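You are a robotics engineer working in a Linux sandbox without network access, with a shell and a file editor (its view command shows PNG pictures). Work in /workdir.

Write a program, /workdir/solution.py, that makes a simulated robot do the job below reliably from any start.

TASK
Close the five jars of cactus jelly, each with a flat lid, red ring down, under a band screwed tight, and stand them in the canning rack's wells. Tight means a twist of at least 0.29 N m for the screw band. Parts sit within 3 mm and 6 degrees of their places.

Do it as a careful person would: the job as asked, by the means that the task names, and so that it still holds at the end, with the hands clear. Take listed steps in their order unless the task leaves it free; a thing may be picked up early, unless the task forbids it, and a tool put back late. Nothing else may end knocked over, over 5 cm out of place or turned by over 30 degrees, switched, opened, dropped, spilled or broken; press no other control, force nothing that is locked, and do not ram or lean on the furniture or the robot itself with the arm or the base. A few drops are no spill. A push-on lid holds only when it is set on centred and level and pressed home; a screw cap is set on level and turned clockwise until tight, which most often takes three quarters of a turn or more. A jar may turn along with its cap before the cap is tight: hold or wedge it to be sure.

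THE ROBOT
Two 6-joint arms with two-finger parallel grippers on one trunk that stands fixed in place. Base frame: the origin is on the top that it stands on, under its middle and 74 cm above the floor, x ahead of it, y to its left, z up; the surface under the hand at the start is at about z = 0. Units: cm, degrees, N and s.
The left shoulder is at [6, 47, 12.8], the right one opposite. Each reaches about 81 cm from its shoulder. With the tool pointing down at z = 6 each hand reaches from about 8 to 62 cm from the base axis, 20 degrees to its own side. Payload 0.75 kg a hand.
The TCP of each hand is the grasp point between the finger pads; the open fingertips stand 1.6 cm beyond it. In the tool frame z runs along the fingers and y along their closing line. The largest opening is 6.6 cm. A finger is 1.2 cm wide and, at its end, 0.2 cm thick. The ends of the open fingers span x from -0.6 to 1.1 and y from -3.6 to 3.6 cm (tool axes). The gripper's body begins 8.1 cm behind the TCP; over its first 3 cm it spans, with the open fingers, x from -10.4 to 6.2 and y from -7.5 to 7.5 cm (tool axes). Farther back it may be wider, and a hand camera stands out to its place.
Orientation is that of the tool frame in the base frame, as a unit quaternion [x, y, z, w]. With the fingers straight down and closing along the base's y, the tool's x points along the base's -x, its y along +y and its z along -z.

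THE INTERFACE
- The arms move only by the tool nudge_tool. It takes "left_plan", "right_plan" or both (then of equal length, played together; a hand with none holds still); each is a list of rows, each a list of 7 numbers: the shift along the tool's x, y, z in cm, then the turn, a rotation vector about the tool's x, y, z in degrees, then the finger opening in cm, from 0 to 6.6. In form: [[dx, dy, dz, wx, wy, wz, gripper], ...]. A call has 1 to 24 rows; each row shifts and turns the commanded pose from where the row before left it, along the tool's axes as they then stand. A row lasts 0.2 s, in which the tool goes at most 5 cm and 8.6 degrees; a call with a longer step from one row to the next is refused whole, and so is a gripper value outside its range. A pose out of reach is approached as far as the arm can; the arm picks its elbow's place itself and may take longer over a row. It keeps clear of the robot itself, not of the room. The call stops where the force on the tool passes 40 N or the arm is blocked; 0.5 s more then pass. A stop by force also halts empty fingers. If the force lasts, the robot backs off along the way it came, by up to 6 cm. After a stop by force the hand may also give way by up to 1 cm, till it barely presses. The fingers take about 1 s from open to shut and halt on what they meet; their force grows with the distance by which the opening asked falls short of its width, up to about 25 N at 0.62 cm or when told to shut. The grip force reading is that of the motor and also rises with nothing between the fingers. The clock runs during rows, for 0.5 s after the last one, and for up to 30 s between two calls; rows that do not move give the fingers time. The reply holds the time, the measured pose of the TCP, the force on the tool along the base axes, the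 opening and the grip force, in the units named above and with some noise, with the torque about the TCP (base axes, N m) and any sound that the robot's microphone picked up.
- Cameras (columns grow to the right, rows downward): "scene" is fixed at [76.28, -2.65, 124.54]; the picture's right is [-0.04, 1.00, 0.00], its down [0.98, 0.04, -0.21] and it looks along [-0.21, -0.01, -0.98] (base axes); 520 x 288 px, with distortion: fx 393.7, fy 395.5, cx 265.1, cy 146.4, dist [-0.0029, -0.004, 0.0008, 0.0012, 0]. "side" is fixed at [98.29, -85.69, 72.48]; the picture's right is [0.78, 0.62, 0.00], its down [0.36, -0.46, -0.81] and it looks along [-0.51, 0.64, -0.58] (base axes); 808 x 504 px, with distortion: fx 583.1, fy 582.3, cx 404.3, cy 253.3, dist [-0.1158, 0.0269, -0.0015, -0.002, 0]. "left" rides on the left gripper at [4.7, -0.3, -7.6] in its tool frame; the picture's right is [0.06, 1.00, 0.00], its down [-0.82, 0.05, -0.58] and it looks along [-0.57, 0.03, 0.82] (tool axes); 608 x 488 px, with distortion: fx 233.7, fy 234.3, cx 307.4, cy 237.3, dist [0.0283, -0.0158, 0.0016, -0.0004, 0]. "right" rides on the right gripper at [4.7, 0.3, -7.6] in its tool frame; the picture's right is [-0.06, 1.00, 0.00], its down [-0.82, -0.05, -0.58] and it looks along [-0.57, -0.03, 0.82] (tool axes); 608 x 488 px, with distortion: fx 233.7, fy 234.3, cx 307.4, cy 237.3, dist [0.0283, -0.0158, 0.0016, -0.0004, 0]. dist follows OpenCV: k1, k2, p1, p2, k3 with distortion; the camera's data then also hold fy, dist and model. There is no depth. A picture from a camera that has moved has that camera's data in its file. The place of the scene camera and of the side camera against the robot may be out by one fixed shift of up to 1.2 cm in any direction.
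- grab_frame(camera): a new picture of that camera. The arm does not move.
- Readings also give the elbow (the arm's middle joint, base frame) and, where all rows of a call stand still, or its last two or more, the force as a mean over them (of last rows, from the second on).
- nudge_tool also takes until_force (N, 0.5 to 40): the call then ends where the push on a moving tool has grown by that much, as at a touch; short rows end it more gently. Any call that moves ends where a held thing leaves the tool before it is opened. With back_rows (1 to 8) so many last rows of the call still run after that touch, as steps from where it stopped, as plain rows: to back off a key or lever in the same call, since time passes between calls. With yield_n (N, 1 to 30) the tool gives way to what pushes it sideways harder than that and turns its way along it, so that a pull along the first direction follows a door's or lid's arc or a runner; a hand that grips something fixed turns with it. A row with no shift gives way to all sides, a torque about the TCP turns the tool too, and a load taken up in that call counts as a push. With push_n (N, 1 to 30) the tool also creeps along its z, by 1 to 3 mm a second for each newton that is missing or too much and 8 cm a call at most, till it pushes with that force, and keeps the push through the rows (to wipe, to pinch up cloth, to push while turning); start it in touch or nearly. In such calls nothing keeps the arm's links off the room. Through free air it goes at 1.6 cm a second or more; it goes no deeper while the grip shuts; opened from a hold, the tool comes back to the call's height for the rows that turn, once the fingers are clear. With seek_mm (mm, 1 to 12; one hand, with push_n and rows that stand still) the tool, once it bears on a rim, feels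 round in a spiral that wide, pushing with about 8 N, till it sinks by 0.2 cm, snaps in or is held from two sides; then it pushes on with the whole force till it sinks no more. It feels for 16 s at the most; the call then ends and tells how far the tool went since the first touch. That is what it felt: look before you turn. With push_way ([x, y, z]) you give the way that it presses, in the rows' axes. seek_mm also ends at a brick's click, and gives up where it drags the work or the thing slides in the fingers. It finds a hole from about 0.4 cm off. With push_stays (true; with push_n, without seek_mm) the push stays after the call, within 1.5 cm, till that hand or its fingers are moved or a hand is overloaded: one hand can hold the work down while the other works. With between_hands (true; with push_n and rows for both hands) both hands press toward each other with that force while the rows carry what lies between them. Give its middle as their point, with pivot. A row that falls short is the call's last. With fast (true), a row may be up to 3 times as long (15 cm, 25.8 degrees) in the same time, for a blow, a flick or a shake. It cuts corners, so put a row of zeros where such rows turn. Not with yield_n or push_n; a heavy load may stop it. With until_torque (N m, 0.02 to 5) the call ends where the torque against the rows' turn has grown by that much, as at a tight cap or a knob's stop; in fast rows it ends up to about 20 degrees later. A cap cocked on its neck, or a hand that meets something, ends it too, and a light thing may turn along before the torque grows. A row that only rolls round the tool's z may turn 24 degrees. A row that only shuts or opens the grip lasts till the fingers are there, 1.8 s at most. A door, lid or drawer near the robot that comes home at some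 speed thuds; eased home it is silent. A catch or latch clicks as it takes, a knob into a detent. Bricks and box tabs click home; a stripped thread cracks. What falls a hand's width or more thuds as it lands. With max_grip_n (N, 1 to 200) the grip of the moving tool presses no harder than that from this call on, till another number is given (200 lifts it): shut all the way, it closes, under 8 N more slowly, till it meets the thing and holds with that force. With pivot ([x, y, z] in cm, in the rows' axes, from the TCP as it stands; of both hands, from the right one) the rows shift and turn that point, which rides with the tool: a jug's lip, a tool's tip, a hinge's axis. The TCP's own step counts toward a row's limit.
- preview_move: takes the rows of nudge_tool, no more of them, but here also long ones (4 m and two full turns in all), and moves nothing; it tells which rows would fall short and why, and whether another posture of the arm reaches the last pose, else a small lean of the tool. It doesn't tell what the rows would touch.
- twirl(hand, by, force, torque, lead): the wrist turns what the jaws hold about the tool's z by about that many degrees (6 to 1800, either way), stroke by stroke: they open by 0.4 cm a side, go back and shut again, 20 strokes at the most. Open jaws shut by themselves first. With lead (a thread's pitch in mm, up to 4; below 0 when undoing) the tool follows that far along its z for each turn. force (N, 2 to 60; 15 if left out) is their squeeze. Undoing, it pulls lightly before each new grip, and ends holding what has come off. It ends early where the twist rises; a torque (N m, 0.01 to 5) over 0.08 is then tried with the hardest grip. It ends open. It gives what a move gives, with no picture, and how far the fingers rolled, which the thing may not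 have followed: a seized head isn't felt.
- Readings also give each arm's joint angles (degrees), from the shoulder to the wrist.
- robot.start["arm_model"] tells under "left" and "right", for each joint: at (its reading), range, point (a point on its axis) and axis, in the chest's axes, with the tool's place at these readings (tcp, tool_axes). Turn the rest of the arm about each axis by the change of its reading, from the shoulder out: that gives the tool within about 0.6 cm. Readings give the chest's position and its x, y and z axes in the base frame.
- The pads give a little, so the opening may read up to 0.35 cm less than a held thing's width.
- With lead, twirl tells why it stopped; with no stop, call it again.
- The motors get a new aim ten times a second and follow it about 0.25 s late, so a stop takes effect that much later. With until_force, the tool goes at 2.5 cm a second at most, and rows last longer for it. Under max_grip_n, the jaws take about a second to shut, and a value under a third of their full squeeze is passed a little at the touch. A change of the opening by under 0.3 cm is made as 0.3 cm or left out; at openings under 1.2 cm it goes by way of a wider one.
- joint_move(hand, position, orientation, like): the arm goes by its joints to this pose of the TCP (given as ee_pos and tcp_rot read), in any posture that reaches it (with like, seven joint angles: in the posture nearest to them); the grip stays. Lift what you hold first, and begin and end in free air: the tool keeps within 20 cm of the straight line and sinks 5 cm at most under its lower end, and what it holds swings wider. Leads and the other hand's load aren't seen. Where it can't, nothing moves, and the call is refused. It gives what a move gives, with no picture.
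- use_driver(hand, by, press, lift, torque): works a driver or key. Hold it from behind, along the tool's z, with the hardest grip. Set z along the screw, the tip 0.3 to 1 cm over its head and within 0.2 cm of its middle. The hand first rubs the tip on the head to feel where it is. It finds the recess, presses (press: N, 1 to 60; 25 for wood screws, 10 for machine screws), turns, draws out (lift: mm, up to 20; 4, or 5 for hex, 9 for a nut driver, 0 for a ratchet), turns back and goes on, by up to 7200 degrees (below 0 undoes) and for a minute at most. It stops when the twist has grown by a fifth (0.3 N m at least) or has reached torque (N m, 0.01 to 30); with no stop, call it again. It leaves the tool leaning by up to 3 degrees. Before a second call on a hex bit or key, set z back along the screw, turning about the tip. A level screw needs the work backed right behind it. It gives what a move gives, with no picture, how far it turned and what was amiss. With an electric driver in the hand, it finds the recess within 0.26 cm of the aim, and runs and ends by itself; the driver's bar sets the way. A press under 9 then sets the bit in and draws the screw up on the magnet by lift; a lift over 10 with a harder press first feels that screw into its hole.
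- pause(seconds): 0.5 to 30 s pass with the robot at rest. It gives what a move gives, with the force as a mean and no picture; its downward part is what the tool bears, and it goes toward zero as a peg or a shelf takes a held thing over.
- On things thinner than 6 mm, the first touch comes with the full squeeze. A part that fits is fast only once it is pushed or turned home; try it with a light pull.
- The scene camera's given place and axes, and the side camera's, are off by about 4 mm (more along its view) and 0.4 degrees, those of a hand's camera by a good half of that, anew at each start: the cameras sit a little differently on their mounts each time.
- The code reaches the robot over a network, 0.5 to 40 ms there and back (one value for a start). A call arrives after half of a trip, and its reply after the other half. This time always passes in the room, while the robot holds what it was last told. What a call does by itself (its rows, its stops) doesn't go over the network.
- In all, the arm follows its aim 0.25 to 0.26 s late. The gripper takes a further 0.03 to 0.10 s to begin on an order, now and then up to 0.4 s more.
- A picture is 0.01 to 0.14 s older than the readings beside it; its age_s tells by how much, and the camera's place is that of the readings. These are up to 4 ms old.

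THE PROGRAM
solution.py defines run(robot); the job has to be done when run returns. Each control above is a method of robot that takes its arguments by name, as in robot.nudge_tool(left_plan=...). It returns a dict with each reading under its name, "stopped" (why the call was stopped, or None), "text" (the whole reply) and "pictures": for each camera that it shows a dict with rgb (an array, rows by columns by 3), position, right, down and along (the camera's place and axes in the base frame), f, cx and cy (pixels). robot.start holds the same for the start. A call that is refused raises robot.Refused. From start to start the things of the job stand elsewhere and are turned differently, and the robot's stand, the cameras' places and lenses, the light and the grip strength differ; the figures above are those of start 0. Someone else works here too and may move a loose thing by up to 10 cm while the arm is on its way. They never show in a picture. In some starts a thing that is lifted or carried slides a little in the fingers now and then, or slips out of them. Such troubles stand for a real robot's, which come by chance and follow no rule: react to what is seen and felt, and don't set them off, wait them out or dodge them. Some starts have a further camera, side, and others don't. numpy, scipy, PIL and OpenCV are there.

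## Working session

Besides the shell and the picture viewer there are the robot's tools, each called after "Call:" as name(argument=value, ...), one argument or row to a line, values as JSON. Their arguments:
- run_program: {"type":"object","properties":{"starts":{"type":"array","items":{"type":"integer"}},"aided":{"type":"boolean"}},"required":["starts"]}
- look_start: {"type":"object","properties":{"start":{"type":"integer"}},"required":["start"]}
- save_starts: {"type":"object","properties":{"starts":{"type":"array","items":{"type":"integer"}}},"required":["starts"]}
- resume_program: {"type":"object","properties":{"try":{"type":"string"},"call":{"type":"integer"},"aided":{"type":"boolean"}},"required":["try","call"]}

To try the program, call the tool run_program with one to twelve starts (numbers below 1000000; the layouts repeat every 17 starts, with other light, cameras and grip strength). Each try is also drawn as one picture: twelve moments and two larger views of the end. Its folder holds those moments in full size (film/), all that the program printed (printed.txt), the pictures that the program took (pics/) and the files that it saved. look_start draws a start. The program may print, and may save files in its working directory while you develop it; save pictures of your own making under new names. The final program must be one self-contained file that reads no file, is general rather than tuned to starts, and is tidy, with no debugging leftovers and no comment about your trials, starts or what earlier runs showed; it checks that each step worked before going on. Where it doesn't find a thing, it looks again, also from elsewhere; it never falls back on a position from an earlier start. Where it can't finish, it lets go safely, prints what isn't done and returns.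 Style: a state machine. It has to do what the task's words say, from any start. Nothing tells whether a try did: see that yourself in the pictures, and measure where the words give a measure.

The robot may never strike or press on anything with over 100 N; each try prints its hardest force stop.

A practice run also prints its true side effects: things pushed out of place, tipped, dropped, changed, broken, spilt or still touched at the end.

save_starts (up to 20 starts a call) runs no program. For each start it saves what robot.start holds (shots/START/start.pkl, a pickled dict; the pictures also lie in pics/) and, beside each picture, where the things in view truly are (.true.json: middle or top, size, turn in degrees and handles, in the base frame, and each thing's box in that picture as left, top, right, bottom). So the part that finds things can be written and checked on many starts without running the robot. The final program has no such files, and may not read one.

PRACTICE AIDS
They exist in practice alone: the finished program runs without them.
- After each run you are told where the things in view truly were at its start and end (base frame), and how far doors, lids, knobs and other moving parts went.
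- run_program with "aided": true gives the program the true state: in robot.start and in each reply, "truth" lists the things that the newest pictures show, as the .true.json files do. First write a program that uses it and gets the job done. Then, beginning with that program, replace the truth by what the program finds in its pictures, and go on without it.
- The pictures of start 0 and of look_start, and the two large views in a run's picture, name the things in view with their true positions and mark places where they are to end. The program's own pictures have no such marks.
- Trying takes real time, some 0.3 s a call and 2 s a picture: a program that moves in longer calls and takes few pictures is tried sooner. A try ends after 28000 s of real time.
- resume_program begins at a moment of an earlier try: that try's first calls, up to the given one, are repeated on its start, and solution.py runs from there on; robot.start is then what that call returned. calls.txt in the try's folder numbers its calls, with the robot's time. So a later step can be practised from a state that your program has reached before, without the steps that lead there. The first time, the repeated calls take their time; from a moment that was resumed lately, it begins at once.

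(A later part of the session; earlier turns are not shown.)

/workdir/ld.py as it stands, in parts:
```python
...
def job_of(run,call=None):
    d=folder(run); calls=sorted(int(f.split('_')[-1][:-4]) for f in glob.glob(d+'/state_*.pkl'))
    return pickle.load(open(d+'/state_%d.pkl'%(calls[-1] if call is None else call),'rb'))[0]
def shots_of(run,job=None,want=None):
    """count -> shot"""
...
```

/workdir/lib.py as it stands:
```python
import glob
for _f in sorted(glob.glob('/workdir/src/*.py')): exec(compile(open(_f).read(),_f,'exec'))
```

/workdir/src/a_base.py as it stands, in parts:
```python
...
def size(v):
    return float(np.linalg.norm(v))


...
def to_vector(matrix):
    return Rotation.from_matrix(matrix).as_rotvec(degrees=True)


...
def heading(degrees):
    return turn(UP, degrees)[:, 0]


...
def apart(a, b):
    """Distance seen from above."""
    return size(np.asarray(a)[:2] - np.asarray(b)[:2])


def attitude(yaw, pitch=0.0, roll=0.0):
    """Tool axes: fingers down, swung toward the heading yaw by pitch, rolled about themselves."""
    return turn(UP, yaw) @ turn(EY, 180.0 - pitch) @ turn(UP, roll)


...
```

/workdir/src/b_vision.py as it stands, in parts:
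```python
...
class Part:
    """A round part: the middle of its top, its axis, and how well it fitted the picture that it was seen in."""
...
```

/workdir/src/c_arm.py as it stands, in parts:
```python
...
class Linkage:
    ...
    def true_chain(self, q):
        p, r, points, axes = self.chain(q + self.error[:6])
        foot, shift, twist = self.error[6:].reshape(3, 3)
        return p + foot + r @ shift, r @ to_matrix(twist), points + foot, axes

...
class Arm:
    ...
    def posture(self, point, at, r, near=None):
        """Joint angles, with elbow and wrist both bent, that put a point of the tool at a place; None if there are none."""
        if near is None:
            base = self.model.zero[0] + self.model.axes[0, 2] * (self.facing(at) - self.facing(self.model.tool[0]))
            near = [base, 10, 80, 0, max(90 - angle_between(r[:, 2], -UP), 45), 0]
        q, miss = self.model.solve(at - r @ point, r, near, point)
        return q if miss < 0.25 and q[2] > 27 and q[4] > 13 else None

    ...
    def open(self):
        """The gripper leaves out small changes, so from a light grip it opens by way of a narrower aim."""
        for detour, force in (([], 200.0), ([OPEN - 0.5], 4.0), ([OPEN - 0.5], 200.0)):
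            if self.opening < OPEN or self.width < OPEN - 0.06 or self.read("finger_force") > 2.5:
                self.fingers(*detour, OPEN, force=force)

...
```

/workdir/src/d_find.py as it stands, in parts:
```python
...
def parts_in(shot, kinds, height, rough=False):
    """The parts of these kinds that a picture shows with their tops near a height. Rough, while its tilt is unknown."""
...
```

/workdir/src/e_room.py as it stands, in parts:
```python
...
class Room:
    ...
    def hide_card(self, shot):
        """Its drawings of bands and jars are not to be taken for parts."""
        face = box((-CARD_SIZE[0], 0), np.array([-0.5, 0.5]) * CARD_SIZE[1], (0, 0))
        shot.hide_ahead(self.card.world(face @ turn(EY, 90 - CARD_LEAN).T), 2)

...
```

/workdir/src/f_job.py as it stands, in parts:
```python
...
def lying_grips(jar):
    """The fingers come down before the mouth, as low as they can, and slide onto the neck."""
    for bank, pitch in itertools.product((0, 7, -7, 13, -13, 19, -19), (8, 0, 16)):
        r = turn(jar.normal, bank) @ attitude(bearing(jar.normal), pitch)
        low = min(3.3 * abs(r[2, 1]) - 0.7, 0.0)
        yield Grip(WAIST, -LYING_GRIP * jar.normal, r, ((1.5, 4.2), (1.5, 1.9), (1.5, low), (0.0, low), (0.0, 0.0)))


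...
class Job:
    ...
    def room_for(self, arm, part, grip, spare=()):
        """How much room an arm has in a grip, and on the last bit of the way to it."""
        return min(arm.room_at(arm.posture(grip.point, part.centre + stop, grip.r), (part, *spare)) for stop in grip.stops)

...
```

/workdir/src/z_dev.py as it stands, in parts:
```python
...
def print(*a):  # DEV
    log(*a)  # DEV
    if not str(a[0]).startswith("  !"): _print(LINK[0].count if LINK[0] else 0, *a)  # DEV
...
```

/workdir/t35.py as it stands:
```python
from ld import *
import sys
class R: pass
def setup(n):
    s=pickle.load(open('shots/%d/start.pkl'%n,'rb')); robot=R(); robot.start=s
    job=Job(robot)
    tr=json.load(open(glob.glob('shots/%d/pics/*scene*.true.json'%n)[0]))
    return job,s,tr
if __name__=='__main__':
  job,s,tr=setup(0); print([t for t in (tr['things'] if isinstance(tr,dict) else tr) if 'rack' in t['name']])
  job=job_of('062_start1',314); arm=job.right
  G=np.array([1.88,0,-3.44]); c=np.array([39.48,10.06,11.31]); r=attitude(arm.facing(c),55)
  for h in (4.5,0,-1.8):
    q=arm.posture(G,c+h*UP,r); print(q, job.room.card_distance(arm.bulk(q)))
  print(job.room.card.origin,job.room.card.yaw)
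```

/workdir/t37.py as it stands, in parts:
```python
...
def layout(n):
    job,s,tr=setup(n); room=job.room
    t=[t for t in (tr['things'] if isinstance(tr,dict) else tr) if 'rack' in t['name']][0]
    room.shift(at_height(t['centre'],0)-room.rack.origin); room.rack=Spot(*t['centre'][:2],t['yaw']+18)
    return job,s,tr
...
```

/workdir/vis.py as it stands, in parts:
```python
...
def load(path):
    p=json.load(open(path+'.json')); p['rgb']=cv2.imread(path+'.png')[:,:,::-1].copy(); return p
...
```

Call:
run_program(
  starts=[0,4,7,11,15],
  aided=true,
)

```text
start 0: the program ran to its end; ended at 165 s after 87 calls; force stops 0; side effects: none; picture: runs/085_start0/film.png
truly, at the start (base frame, cm): canning rack middle [45.5, -4.0, 1.9], turned 92.0 degrees; jelly jar middle [60.8, -47.2, 5.8], turned -63.0 degrees; flat lid middle [59.2, 17.0, 2.4], turned 89.0 degrees; jelly jar middle [55.9, -27.6, 5.8], turned 163.0 degrees; flat lid middle [59.3, 27.4, 2.4], turned 89.0 degrees; jelly jar middle [45.8, -31.3, 5.8], turned 0.0 degrees; flat lid middle [59.4, 37.8, 2.4], turned 89.0 degrees; jelly jar middle [32.1, -56.2, 3.4], turned 2.0 degrees; flat lid middle [59.5, 48.2, 2.4], turned 89.0 degrees; jelly jar middle [35.0, -34.8, 5.8], turned -8.0 degrees; flat lid middle [48.2, 22.3, 2.4], turned 89.0 degrees; screw band middle [37.2, 17.2, 1.8], turned 89.0 degrees; screw band middle [35.6, 28.2, 1.8], turned -80.0 degrees; screw band middle [37.4, 38.0, 1.8], turned 89.0 degrees; screw band middle [32.9, 51.1, 1.5], turned 91.0 degrees; screw band middle [48.4, 44.2, 1.8], turned 45.0 degrees
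truly, at the end (base frame, cm): canning rack middle [45.5, -4.0, 1.9], turned 92.0 degrees; jelly jar middle [60.8, -47.2, 5.8], turned -63.0 degrees; flat lid middle [59.2, 17.0, 2.4], turned 89.0 degrees; jelly jar middle [55.9, -27.6, 5.8], turned 163.0 degrees; flat lid middle [59.3, 27.4, 2.4], turned 89.0 degrees; jelly jar middle [45.8, -31.3, 5.8], turned 0.0 degrees; flat lid middle [59.4, 37.8, 2.4], turned 89.0 degrees; jelly jar middle [49.6, -42.5, 5.8], turned 175.0 degrees; flat lid middle [59.5, 48.2, 2.4], turned 89.0 degrees; jelly jar middle [35.0, -34.8, 5.8], turned -8.0 degrees; flat lid middle [48.2, 22.3, 2.4], turned 89.0 degrees; screw band middle [37.2, 17.2, 1.8], turned 89.0 degrees; screw band middle [35.6, 28.2, 1.8], turned -80.0 degrees; screw band middle [37.4, 38.0, 1.8], turned 89.0 degrees; screw band middle [32.9, 51.1, 1.5], turned 91.0 degrees; screw band middle [48.4, 44.2, 1.8], turned 45.0 degrees

start 4: the program ran to its end; ended at 190 s after 103 calls; force stops 0; side effects: none; picture: runs/085_start4/film.png
truly, at the start (base frame, cm): canning rack middle [48.2, -8.7, 1.9], turned 89.0 degrees; jelly jar middle [50.2, -28.9, 5.8], turned -85.0 degrees; flat lid middle [62.1, 10.5, 2.4], turned 88.0 degrees; jelly jar middle [43.3, -47.5, 5.8], turned -151.0 degrees; flat lid middle [62.5, 20.8, 2.4], turned 88.0 degrees; jelly jar middle [67.0, -29.1, 5.8], turned -114.0 degrees; flat lid middle [63.0, 31.2, 2.4], turned 88.0 degrees; jelly jar middle [64.4, -62.7, 3.4], turned 6.0 degrees; flat lid middle [63.4, 41.6, 2.4], turned 88.0 degrees; jelly jar middle [40.5, -29.8, 5.8], turned -89.0 degrees; flat lid middle [51.3, 16.1, 2.4], turned 88.0 degrees; screw band middle [40.1, 11.4,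 1.8], turned 88.0 degrees; screw band middle [42.7, 20.8, 1.8], turned 170.0 degrees; screw band middle [41.0, 32.1, 1.8], turned 88.0 degrees; screw band middle [38.7, 43.9, 1.8], turned -144.0 degrees; screw band middle [52.4, 47.4, 1.6], turned -34.0 degrees
truly, at the end (base frame, cm): canning rack middle [48.2, -8.7, 1.9], turned 89.0 degrees; jelly jar middle [50.2, -28.9, 5.8], turned -85.0 degrees; flat lid middle [62.1, 10.5, 2.4], turned 88.0 degrees; jelly jar middle [43.3, -47.5, 5.8], turned -151.0 degrees; flat lid middle [62.5, 20.8, 2.4], turned 88.0 degrees; jelly jar middle [67.0, -29.1, 5.8], turned -114.0 degrees; flat lid middle [63.0, 31.2, 2.4], turned 88.0 degrees; jelly jar middle [60.7, -45.2, 5.8], turned 166.0 degrees; flat lid middle [63.4, 41.6, 2.4], turned 88.0 degrees; jelly jar middle [40.5, -29.8, 5.8], turned -89.0 degrees; flat lid middle [51.3, 16.1, 2.4], turned 88.0 degrees; screw band middle [40.1, 11.4, 1.8], turned 88.0 degrees; screw band middle [42.7, 20.8, 1.8], turned 170.0 degrees; screw band middle [41.0, 32.1, 1.8], turned 88.0 degrees; screw band middle [38.7, 43.9, 1.8], turned -144.0 degrees; screw band middle [52.4, 47.4, 1.6], turned -34.0 degrees
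103 Trouble: the lying jar is not where it was

start 7: the program ran to its end; ended at 178 s after 91 calls; force stops 0; side effects: cj jar4 is still touched; picture: runs/085_start7/film.png
truly, at the start (base frame, cm): canning rack middle [49.3, -11.5, 1.9], turned 84.0 degrees; jelly jar middle [52.9, -35.5, 5.8], turned 135.0 degrees; flat lid middle [62.4, 11.2, 2.4], turned 88.0 degrees; jelly jar middle [67.9, -33.0, 5.8], turned -100.0 degrees; flat lid middle [62.7, 21.6, 2.4], turned 88.0 degrees; jelly jar middle [51.3, -53.7, 5.8], turned 16.0 degrees; flat lid middle [63.0, 32.0, 2.4], turned 88.0 degrees; jelly jar middle [42.1, -47.2, 5.8], turned 172.0 degrees; flat lid middle [63.3, 42.4, 2.4], turned 88.0 degrees; jelly jar middle [28.3, -37.9, 3.4], turned 91.0 degrees; flat lid middle [51.6, 16.7, 2.4], turned 88.0 degrees; screw band middle [39.5, 34.6, 1.8], turned 151.0 degrees; screw band middle [40.3, 13.5, 1.8], turned 47.0 degrees; screw band middle [50.6, 26.4, 1.8], turned 11.0 degrees; screw band middle [51.4, 47.2, 1.8], turned -169.0 degrees; screw band middle [52.2, 37.5, 1.8], turned 88.0 degrees
truly, at the end (base frame, cm): canning rack middle [49.3, -11.5, 1.9], turned 84.0 degrees; jelly jar middle [52.9, -35.5, 5.8], turned 135.0 degrees; flat lid middle [62.4, 11.2, 2.4], turned 88.0 degrees; jelly jar middle [67.9, -33.0, 5.8], turned -100.0 degrees; flat lid middle [62.7, 21.6, 2.4], turned 88.0 degrees; jelly jar middle [51.3, -53.7, 5.8], turned 16.0 degrees; flat lid middle [63.0, 32.0, 2.4], turned 88.0 degrees; jelly jar middle [42.1, -47.2, 5.8], turned 172.0 degrees; flat lid middle [63.3, 42.4, 2.4], turned 88.0 degrees; jelly jar middle [34.0, -38.1, 5.6], turned 15.0 degrees; flat lid middle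 [51.6, 16.7, 2.4], turned 88.0 degrees; screw band middle [39.5, 34.6, 1.8], turned 151.0 degrees; screw band middle [40.3, 13.5, 1.8], turned 47.0 degrees; screw band middle [50.6, 26.4, 1.8], turned 11.0 degrees; screw band middle [51.4, 47.2, 1.8], turned -169.0 degrees; screw band middle [52.2, 37.5, 1.8], turned 88.0 degrees
91 Trouble: stopped in row 7 (right hand): the held thing left the tool

start 11: the program ran to its end; ended at 200 s after 103 calls; force stops 0; side effects: none; picture: runs/085_start11/film.png
truly, at the start (base frame, cm): canning rack middle [53.7, -10.9, 1.9], turned 87.0 degrees; jelly jar middle [64.4, -48.0, 5.8], turned 137.0 degrees; flat lid middle [65.1, 10.1, 2.4], turned 91.0 degrees; jelly jar middle [59.3, -36.6, 5.8], turned 138.0 degrees; flat lid middle [65.0, 20.5, 2.4], turned 91.0 degrees; jelly jar middle [51.9, -53.3, 5.8], turned -60.0 degrees; flat lid middle [64.9, 30.9, 2.4], turned 91.0 degrees; jelly jar middle [27.3, -53.0, 3.4], turned 97.0 degrees; flat lid middle [64.7, 41.3, 2.4], turned 91.0 degrees; jelly jar middle [41.9, -37.3, 5.8], turned 129.0 degrees; flat lid middle [54.0, 15.2, 2.4], turned 91.0 degrees; screw band middle [43.1, 9.8, 1.8], turned 91.0 degrees; screw band middle [43.0, 20.2, 1.8], turned 91.0 degrees; screw band middle [42.9, 30.6, 1.8], turned 91.0 degrees; screw band middle [39.1, 45.8, 1.5], turned -143.0 degrees; screw band middle [52.1, 43.3, 1.8], turned -2.0 degrees
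truly, at the end (base frame, cm): canning rack middle [53.7, -10.9, 1.9], turned 87.0 degrees; jelly jar middle [64.4, -48.0, 5.8], turned 137.0 degrees; flat lid middle [65.1, 10.1, 2.4], turned 91.0 degrees; jelly jar middle [59.3, -36.6, 5.8], turned 138.0 degrees; flat lid middle [65.0, 20.5, 2.4], turned 91.0 degrees; jelly jar middle [51.9, -53.3, 5.8], turned -60.0 degrees; flat lid middle [64.9, 30.9, 2.4], turned 91.0 degrees; jelly jar middle [39.8, -49.0, 5.8], turned -101.0 degrees; flat lid middle [64.7, 41.3, 2.4], turned 91.0 degrees; jelly jar middle [41.9, -37.3, 5.8], turned 129.0 degrees; flat lid middle [54.0, 15.2, 2.4], turned 91.0 degrees; screw band middle [43.1, 9.8, 1.8], turned 91.0 degrees; screw band middle [43.0, 20.2, 1.8], turned 91.0 degrees; screw band middle [42.9, 30.6, 1.8], turned 91.0 degrees; screw band middle [39.1, 45.8, 1.5], turned -143.0 degrees; screw band middle [52.1, 43.3, 1.8], turned -2.0 degrees

start 15: the program ran to its end; ended at 233 s after 131 calls; force stops 0; side effects: none; picture: runs/085_start15/film.png
truly, at the start (base frame, cm): canning rack middle [47.9, -4.5, 1.9], turned 91.0 degrees; jelly jar middle [31.8, -34.9, 5.8], turned 115.0 degrees; flat lid middle [60.5, 16.0, 2.4], turned 92.0 degrees; jelly jar middle [47.0, -23.3, 5.8], turned -22.0 degrees; flat lid middle [60.1, 26.4, 2.4], turned 92.0 degrees; jelly jar middle [56.6, -48.6, 5.8], turned -134.0 degrees; flat lid middle [59.6, 36.8, 2.4], turned 92.0 degrees; jelly jar middle [44.9, -58.4, 3.4], turned -177.0 degrees; flat lid middle [59.2, 47.2, 2.4], turned 92.0 degrees; jelly jar middle [33.1, -58.5, 3.4], turned 1.0 degrees; flat lid middle [49.3, 20.7, 2.4], turned 92.0 degrees; screw band middle [38.5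, 15.0, 1.8], turned 92.0 degrees; screw band middle [38.1, 25.4, 1.8], turned 92.0 degrees; screw band middle [37.8, 38.3, 1.8], turned 86.0 degrees; screw band middle [30.8, 51.1, 1.4], turned -2.0 degrees; screw band middle [41.9, 49.5, 1.8], turned 66.0 degrees
truly, at the end (base frame, cm): canning rack middle [47.9, -4.5, 1.9], turned 91.0 degrees; jelly jar middle [31.8, -34.9, 5.8], turned 115.0 degrees; flat lid middle [60.5, 16.0, 2.4], turned 92.0 degrees; jelly jar middle [47.0, -23.3, 5.8], turned -22.0 degrees; flat lid middle [60.1, 26.4, 2.4], turned 92.0 degrees; jelly jar middle [56.6, -48.6, 5.8], turned -134.0 degrees; flat lid middle [59.6, 36.8, 2.4], turned 92.0 degrees; jelly jar middle [45.8, -39.3, 5.8], turned -32.0 degrees; flat lid middle [59.2, 47.2, 2.4], turned 92.0 degrees; jelly jar middle [59.3, -32.8, 5.8], turned 58.0 degrees; flat lid middle [49.3, 20.7, 2.4], turned 92.0 degrees; screw band middle [38.5, 15.0, 1.8], turned 92.0 degrees; screw band middle [38.1, 25.4, 1.8], turned 92.0 degrees; screw band middle [37.8, 38.3, 1.8], turned 86.0 degrees; screw band middle [30.8, 51.1, 1.4], turned -2.0 degrees; screw band middle [41.9, 49.5, 1.8], turned 66.0 degrees
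```

```bash
cd /workdir; for s in 0 4 7 11 15; do echo "--- $s"; grep -v calibrated runs/085_start$s/log.txt | tail -n +5 | grep -v "==\|station\| at \[" | sed 's/\[(array.*)\]//' | cut -c1-200; done; grep " at \[" runs/085_start7/log.txt
```

```text
--- 0
55 new lying jar [ 32.73 -61.25   3.4 ] lean 90.0 q 0.64 0.76 | true [32.1, -56.2, 3.4] d [ 0.44 -0.25 -0.  ] tilt 90
57 lying lying jar [ 32.35 -61.07   3.4 ] lean 90.0 q 0.52 1.00 | true [32.1, -56.2, 3.4] d [ 0.26 -0.07 -0.  ] tilt 90
60 lying lying jar [ 32.62 -61.1    3.4 ] lean 90.0 q 0.40 1.00 | true [32.1, -56.2, 3.4] d [ 0.33 -0.11  0.  ] tilt 90
61 way 2.01108485317166  [-7.99 -0.31  0.  ]
68 w 6.3 7.6
69 w 6.24 6.8 [-0.15 -0.13 -0.02]
70 w 6.24 7.3 [-0.2  -0.26 -0.  ]
71 w 6.24 6.7 [-0.18 -0.54  0.15]
74 hold jar q 0.17 0.63 moved [ 0.2  -0.1  -1.15] 9.2 w 6.15 23.6 ahead/up [-1.65  1.01] True
74 hold jar q 0.38 0.93 moved [ 0.21  0.11 -1.2 ] 28.5 w 6.15 23.6 ahead/up [-1.87  0.96] True
74 hold jar [ 32.54 -53.5   10.9 ] lean 28.5 q 0.38 0.93 | true [32.4, -55.5, 6.7] d [ 0.14 -0.29 -0.02] tilt 27
80 hold jar q 0.42 0.92 moved [-0.2   0.01  0.01] 3.1 w 6.15 23.2 ahead/up [-1.38  1.75] True
80 hold jar q 0.42 0.92 moved [-0.2   0.01  0.01] 3.1 w 6.15 23.2 ahead/up [-1.38  1.75] True
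80 hold jar [ 49.83 -42.88  13.63] lean 2.8 q 0.42 0.92 | true [49.4, -42.8, 9.0] d [ 0.19 -0.03 -0.17] tilt 4
87 end jar [ 49.91 -42.74  10.6 ] lean 0.0 q 0.00 0.00 | true [49.6, -42.5, 5.8] d [ 0.31 -0.24  0.  ] tilt 0
--- 4
55 new band [54.37 46.42  1.38] lean 3.9 q 0.62 0.71 | true [52.4, 47.4, 1.6] d [ 1.96 -1.04 -1.05] tilt 13
63 new lid [61.9   9.46  2.7 ] lean 0.7 q 0.74 1.00 | true [62.1, 10.5, 2.4] d [-0.2  -1.04  0.12] tilt 0
66 new lying jar [ 63.55 -68.47   3.4 ] lean 90.0 q 0.53 0.70 | true [64.4, -62.7, 3.4] d [-1.24 -0.98 -0.  ] tilt 90
66 new lying jar [ 72.24 -28.32   4.4 ] lean 90.0 q 0.41 0.77 | true [67.0, -29.1, 5.8] d [ 0.68 -0.73 -1.4 ] tilt 0
68 lying lying jar [ 63.73 -68.46   3.4 ] lean 90.0 q 0.68 1.00 | true [64.4, -62.7, 3.4] d [-1.17 -0.99 -0.  ] tilt 90
73 lying lying jar [ 63.68 -68.53   3.4 ] lean 90.0 q 0.47 1.00 | true [64.4, -62.7, 3.4] d [-1.16 -1.06  0.  ] tilt 90
74 way 0.8728222689474926  [-15.27  -8.4   -0.98]
82 w 6.46 5.9
83 w 6.46 8.9 [-0.18 -0.12 -0.25]
84 w 6.43 8.5 [-0.23 -0.22 -0.16]
85 w 6.4 7.7 [-0.02 -0.44  0.28]
88 hold jar q 0.42 0.69 moved [ 0.29 -0.32 -0.48] 4.3 w 6.34 31.1 ahead/up [-1.02  1.52] True
88 hold jar q 0.49 0.73 moved [ 0.36  0.29 -0.6 ] 9.6 w 6.34 31.1 ahead/up [-1.62  1.4 ] True
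88 hold jar [ 62.52 -59.6   11.5 ] lean 9.6 q 0.49 0.73 | true [63.6, -59.4, 6.9] d [-1.08 -1.   -0.13] tilt 9
94 hold jar q 0.52 0.72 moved [ 0.19 -0.1  -0.04] 0.3 w 6.34 31.5 ahead/up [-1.18  1.61] True
94 hold jar [ 59.93 -46.16  13.77] lean 0.1 q 0.52 0.72 | true [60.9, -45.1, 9.1] d [-0.98 -1.06 -0.13] tilt 0
103 lying lying jar [ 72.31 -28.54   4.4 ] lean 90.0 q 0.22 1.00 | true [67.0, -29.1, 5.8] d [ 0.71 -0.81 -1.4 ] tilt 0
103 Trouble: the lying jar is not where it was
--- 7
55 new band [50.59 47.15  3.04] lean 14.8 q 0.67 0.71 | true [51.4, 47.2, 1.8] d [-0.84 -0.26  0.44] tilt 16
63 new lid [61.69 10.93  2.7 ] lean 0.8 q 0.79 1.00 | true [62.4, 11.2, 2.4] d [-0.71 -0.27  0.12] tilt 0
70 new lying jar [ 22.8  -38.39   3.4 ] lean 90.0 q 0.53 1.00 | true [28.3, -37.9, 3.4] d [-0.71 -0.38 -0.  ] tilt 90
72 lying lying jar [ 22.74 -38.41   3.4 ] lean 90.0 q 0.52 1.00 | true [28.3, -37.9, 3.4] d [-0.76 -0.41 -0.  ] tilt 90
72   ! little room right 0.31
75 lying lying jar [ 22.58 -38.17   3.4 ] lean 90.0 q 0.51 0.92 | true [28.3, -37.9, 3.4] d [-0.92 -0.19  0.  ] tilt 90
75   ! little room right 0.34
76 way 0.34009844084998875  [6.86 8.1  0.49]
86 w 6.2 6.1
87 w 6.17 5.6 [-0.04 -0.2  -0.05]
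88 w 6.04 6.6 [-0.16 -0.19 -0.08]
89 w 5.95 7.0 [-0.11 -0.26  0.16]
91   ! stop 91 ['right_ee_pos: [29.51, -38.16, 9.98]', 'right_contact_force: [2.7, 0.3, 1.7]', 'right_gripper_width: 4.46', 'right_elbow: [9.79, -46.2, 43.12]', "right joints allow a turn about the to
91 Trouble: stopped in row 7 (right hand): the held thing left the tool
--- 11
53 new lid [64.86 20.38  2.8 ] lean 3.0 q 0.37 1.00 | true [65.0, 20.5, 2.4] d [-0.13 -0.12  0.22] tilt 0
63 new lid [64.96 10.04  2.71] lean 1.3 q 0.64 1.00 | true [65.1, 10.1, 2.4] d [-0.15 -0.07  0.13] tilt 0
68 new lying jar [ 22.68 -54.02   3.4 ] lean 90.0 q 0.47 0.72 | true [27.3, -53.0, 3.4] d [ 0.13 -0.3  -0.  ] tilt 90
70 lying lying jar [ 22.68 -53.87   3.4 ] lean 90.0 q 0.62 1.00 | true [27.3, -53.0, 3.4] d [ 0.13 -0.23 -0.  ] tilt 90
74 lying lying jar [ 22.6 -53.9   3.4] lean 90.0 q 0.50 0.99 | true [27.3, -53.0, 3.4] d [ 0.06 -0.25  0.  ] tilt 90
75 way 1.8756698279993056  [-2.18 15.85  0.  ]
83 w 6.3 7.1
84 w 6.3 7.6 [-0.06 -0.05 -0.06]
85 w 6.3 7.4 [-0.15 -0.23 -0.09]
86 w 6.27 7.2 [-0.08 -0.4   0.17]
89 hold jar q 0.47 0.54 moved [-0.23 -0.38 -0.68] 3.0 w 6.24 26.1 ahead/up [-1.22  1.61] True
89 hold jar [ 31.05 -53.08  11.42] lean 3.0 q 0.47 0.54 | true [31.5, -53.0, 6.7] d [-0.21 -0.07 -0.07] tilt 4
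96 hold jar q 0.31 0.56 moved [ 0.17 -0.1  -0.13] 1.1 w 6.14 22.9 ahead/up [-1.16  1.42] True
96 hold jar q 0.31 0.56 moved [ 0.17 -0.1  -0.13] 1.1 w 6.14 22.9 ahead/up [-1.16  1.42] True
96 hold jar [ 40.55 -49.37  13.35] lean 1.3 q 0.31 0.56 | true [39.9, -49.1, 8.5] d [ 0.61 -0.17  0.05] tilt 5
103 end jar [ 40.33 -49.42  10.6 ] lean 0.0 q 0.00 0.00 | true [39.8, -49.0, 5.8] d [ 0.53 -0.42  0.  ] tilt 0
--- 15
55 new band [30.91 51.04  2.36] lean 8.9 q 0.68 0.79 | true [30.8, 51.1, 1.4] d [ 0.19 -0.16  0.14] tilt 9
60 new lying jar [ 32.85 -63.56   3.4 ] lean 90.0 q 0.65 0.68 | true [33.1, -58.5, 3.4] d [-0.17 -0.26 -0.  ] tilt 90
60 new lying jar [ 44.67 -63.61   3.4 ] lean 90.0 q 0.62 1.00 | true [44.9, -58.4, 3.4] d [-0.14 -0.41 -0.  ] tilt 90
62 lying lying jar [ 32.87 -63.35   3.4 ] lean 90.0 q 0.58 1.00 | true [33.1, -58.5, 3.4] d [-0.19 -0.05 -0.  ] tilt 90
65 lying lying jar [ 32.86 -63.35   3.4 ] lean 90.0 q 0.49 1.00 | true [33.1, -58.5, 3.4] d [-0.11 -0.05  0.  ] tilt 90
66 way 2.3589154982645186  [-8.    0.21 -0.  ]
77 w 6.31 9.2
78 w 6.31 9.2 [-0.07 -0.21 -0.08]
79 w 6.3 9.2 [-0.22 -0.29  0.  ]
80 w 6.28 9.3 [-0.25 -0.61  0.25]
83 hold jar q 0.48 0.54 moved [ 0.3   0.   -0.68] 2.5 w 6.25 32.0 ahead/up [-1.77  1.4 ] True
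83 hold jar [ 33.36 -55.85  11.42] lean 2.5 q 0.48 0.54 | true [33.4, -55.7, 6.7] d [-0.04  0.06 -0.08] tilt 3
89 hold jar q 0.39 0.59 moved [ 0.6   0.13 -0.17] 1.1 w 6.25 31.9 ahead/up [-1.21  1.17] True
89 hold jar q 0.39 0.59 moved [ 0.6   0.13 -0.17] 1.1 w 6.25 31.9 ahead/up [-1.21  1.17] True
89 hold jar [ 60.4  -32.59  13.46] lean 0.8 q 0.39 0.59 | true [60.1, -32.4, 8.9] d [ 0.36 -0.21 -0.24] tilt 1
98 lying lying jar [ 44.76 -63.39   3.4 ] lean 90.0 q 0.59 1.00 | true [44.9, -58.4, 3.4] d [-0.24 -0.19 -0.  ] tilt 90
102 lying lying jar [ 44.88 -63.29   3.4 ] lean 90.0 q 0.50 1.00 | true [44.9, -58.4, 3.4] d [-0.17 -0.09  0.  ] tilt 90
103 way 1.933452949445426  [-8.   -0.25  0.  ]
112 w 6.31 9.6
113 w 6.3 9.5 [-0.07 -0.36  0.08]
114 w 6.28 8.7 [-0.24 -0.42 -0.04]
115 w 6.27 8.6 [-0.31 -0.55  0.23]
118 hold jar q 0.40 0.57 moved [ 0.15  0.09 -0.76] 0.8 w 6.22 31.9 ahead/up [-1.69  1.39] True
118 hold jar q 0.40 0.57 moved [ 0.15  0.09 -0.76] 0.8 w 6.22 31.9 ahead/up [-1.69  1.39] True
118 hold jar [ 44.79 -55.7   11.34] lean 0.8 q 0.40 0.57 | true [45.0, -55.3, 6.6] d [-0.22 -0.34 -0.06] tilt 2
124 hold jar q 0.51 0.53 moved [0.15 0.06 0.11] 1.4 w 6.22 32.0 ahead/up [-1.54  1.49] True
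124 hold jar [ 45.72 -39.38  13.56] lean 1.7 q 0.51 0.53 | true [45.7, -39.2, 8.8] d [-0.12 -0.21 -0.04] tilt 1
131 end jar [ 45.6  -39.92  10.6 ] lean 0.0 q 0.00 0.00 | true [45.8, -39.3, 5.8] d [-0.2  -0.62  0.  ] tilt 0
82 at [ 0.05 -0.    0.  ] [ 3.1  0.1 -2.3] [  19.5   -20.4   148.09   13.29   55.79 -171.55]
83 at [-0.07 -0.05 -0.03] [ 1.6 -1.4  2.7] [  19.54  -16.95  150.81   14.24   49.23 -171.73]
84 at [0.15 0.11 0.17] [-4.8  0.1  0.7] [  18.11  -13.93  147.59   14.38   49.65 -171.92]
85 at [-0.17 -0.09 -0.13] [ 4.5  2.6 -2.6] [  17.8   -14.53  148.16   14.4    49.89 -172.11]
```

```bash
cd /workdir && cat > t63.py <<'E'
from ld import *
import sys
for run in ['084_start7','085_start4','085_start7','085_start11','085_start15','085_start0','083_start4']:
    job=job_of(run); S=shots_of(run,job); n=int(run.split('start')[1])
    tr=json.load(open(glob.glob('/workdir/shots/%d/pics/*scene*.true.json'%n)[0])); tr=tr['things'] if isinstance(tr,dict) else tr
    jars=[np.array(t['centre']) for t in tr if t['name']=='jelly jar' and t['centre'][2]>5]
    T,Fa=[],[]
    first=[int(l.split()[0]) for l in open('runs/%s/log.txt'%run) if 'choose_station' in l][0]
    for c,sh in S.items():
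        if sh.hand!='right' or c>first: continue
        job.room.hide_card(sh)
        for p in parts_in(sh,('jar',),10.6):
            d=min(apart(p.centre,j) for j in jars)
            (T if d<3 else Fa).append((round(float(p.quality),2),round(float(p.shown),2),round(size(p.centre-sh.origin)),round(float(p.centre[2]),1)))
    print(run,'true lowest',sorted(T)[:5],len(T),'false',Fa)
E
OMP_NUM_THREADS=1 python -u t63.py; cat > t64.py <<'E'
from t37 import *
job,s,tr=layout(7); arm=job.right
nrm=heading(-179); jar=Part('lying jar',np.array([28.3,-37.9,3.4])+4.8*nrm,nrm); job.room.parts=[jar]
for g in lying_grips(jar):
    out=[]
    for st in (g.stops[0],g.stops[2],g.stops[4]):
        q=arm.posture(WAIST,jar.centre+st,g.r)
        out.append(None if q is None else (round(q[5]),round(q[2]),round(size(to_vector(g.r@arm.model.true_chain(q)[1].T)),1)))
    print(to_vector(g.r@attitude(-179).T).round(),'%.2f'%job.room_for(arm,jar,g),out)
print(job.room.card.origin,job.room.card.yaw)
E
OMP_NUM_THREADS=1 python -u t64.py 3
```

```text
084_start7 true lowest [(0.64, 0.87, 29, 10.6), (0.74, 1.0, 33, 10.5), (0.8, 1.0, 30, 10.5), (0.82, 1.0, 28, 10.5), (0.84, 0.61, 33, 9.8)] 29 false [(0.38, 0.57, 30, 6.7)]
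085_start4 true lowest [(0.74, 0.92, 30, 10.4), (0.79, 0.79, 23, 10.7), (0.82, 1.0, 20, 10.4), (0.83, 1.0, 33, 10.3), (0.87, 1.0, 26, 10.6)] 25 false []
085_start7 true lowest [(0.67, 0.88, 29, 10.6), (0.74, 1.0, 32, 10.5), (0.77, 1.0, 32, 10.5), (0.79, 1.0, 33, 10.1), (0.8, 1.0, 28, 10.4)] 35 false [(0.39, 0.58, 30, 6.8)]
085_start11 true lowest [(0.81, 1.0, 30, 10.4), (0.82, 1.0, 34, 10.4), (0.82, 1.0, 36, 10.3), (0.84, 0.64, 31, 10.4), (0.84, 0.85, 30, 10.5)] 34 false []
085_start15 true lowest [(0.74, 1.0, 32, 10.6), (0.74, 1.0, 37, 10.1), (0.79, 1.0, 30, 10.4), (0.83, 1.0, 30, 10.8), (0.84, 1.0, 28, 10.6)] 22 false []
085_start0 true lowest [(0.53, 1.0, 37, 9.5), (0.53, 1.0, 42, 9.2), (0.62, 1.0, 27, 10.5), (0.66, 1.0, 30, 10.2), (0.67, 0.54, 31, 10.6)] 30 false []
083_start4 true lowest [(0.73, 0.96, 30, 10.4), (0.8, 0.95, 33, 10.4), (0.82, 0.79, 23, 10.6), (0.82, 1.0, 20, 10.5), (0.85, 1.0, 30, 10.6)] 25 false []
[-0.  8.  0.] -0.15 [(-157, 142, 0.0), (-158, 147, 0.0), (-159, 144, 0.0)]
[0. 0. 0.] -0.15 [(-151, 146, 0.0), (-151, 152, 0.0), (-154, 149, 0.0)]
[-0. 16. -0.] -0.26 [(-161, 138, 0.0), (-162, 143, 0.0), (-163, 140, 0.0)]
[-7.  8. -0.] -0.50 [(-148, 141, 0.0), (-147, 145, 0.0), (-149, 142, 0.0)]
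[-7. -0. -0.] -0.49 [(-142, 144, 0.0), (-140, 149, 0.0), (-143, 147, 0.0)]
[-7. 16. -1.] -0.42 [(-152, 137, 0.0), (-153, 141, 0.0), (-154, 138, 0.0)]
[7. 8. 0.] 0.45 [(-167, 144, 0.0), (-170, 149, 0.0), (-171, 146, 0.0)]
[ 7.  0. -0.] 0.07 [(-162, 148, 0.0), (-165, 153, 0.0), (-167, 151, 0.0)]
[ 7. 16.  1.] 0.48 [(-170, 140, 0.0), (-172, 144, 0.5), (-172, 141, 1.0)]
[-13.   8.  -1.] -0.46 [(-141, 139, 0.0), (-140, 143, 0.0), (-142, 141, 0.0)]
[-13.  -0.  -0.] -0.34 [(-135, 143, 0.0), (-133, 147, 0.0), (-135, 145, 0.0)]
[-13.  16.  -2.] -0.49 [(-146, 135, 0.0), (-145, 139, 0.0), (-147, 136, 0.0)]
[13.  8.  1.] -inf [(-172, 145, 4.0), None, None]
[13.  0. -0.] -inf [(-172, 150, 0.9), (-172, 154, 5.4), None]
[13. 16.  2.] -inf [None, None, None]
[-19.   8.  -1.] -0.49 [(-135, 137, 0.0), (-134, 141, 0.0), (-135, 139, 0.0)]
[-19.  -0.   0.] -0.47 [(-130, 141, 0.0), (-126, 145, 0.0), (-129, 143, 0.0)]
[-19.  16.  -3.] -0.49 [(-140, 134, 0.0), (-139, 137, 0.0), (-140, 135, 0.0)]
[19.  8.  1.] -inf [None, None, None]
[19.  0. -0.] -inf [None, None, None]
[19. 16.  3.] -inf [None, None, None]
[31.  -9.9  0. ] -3.375
```

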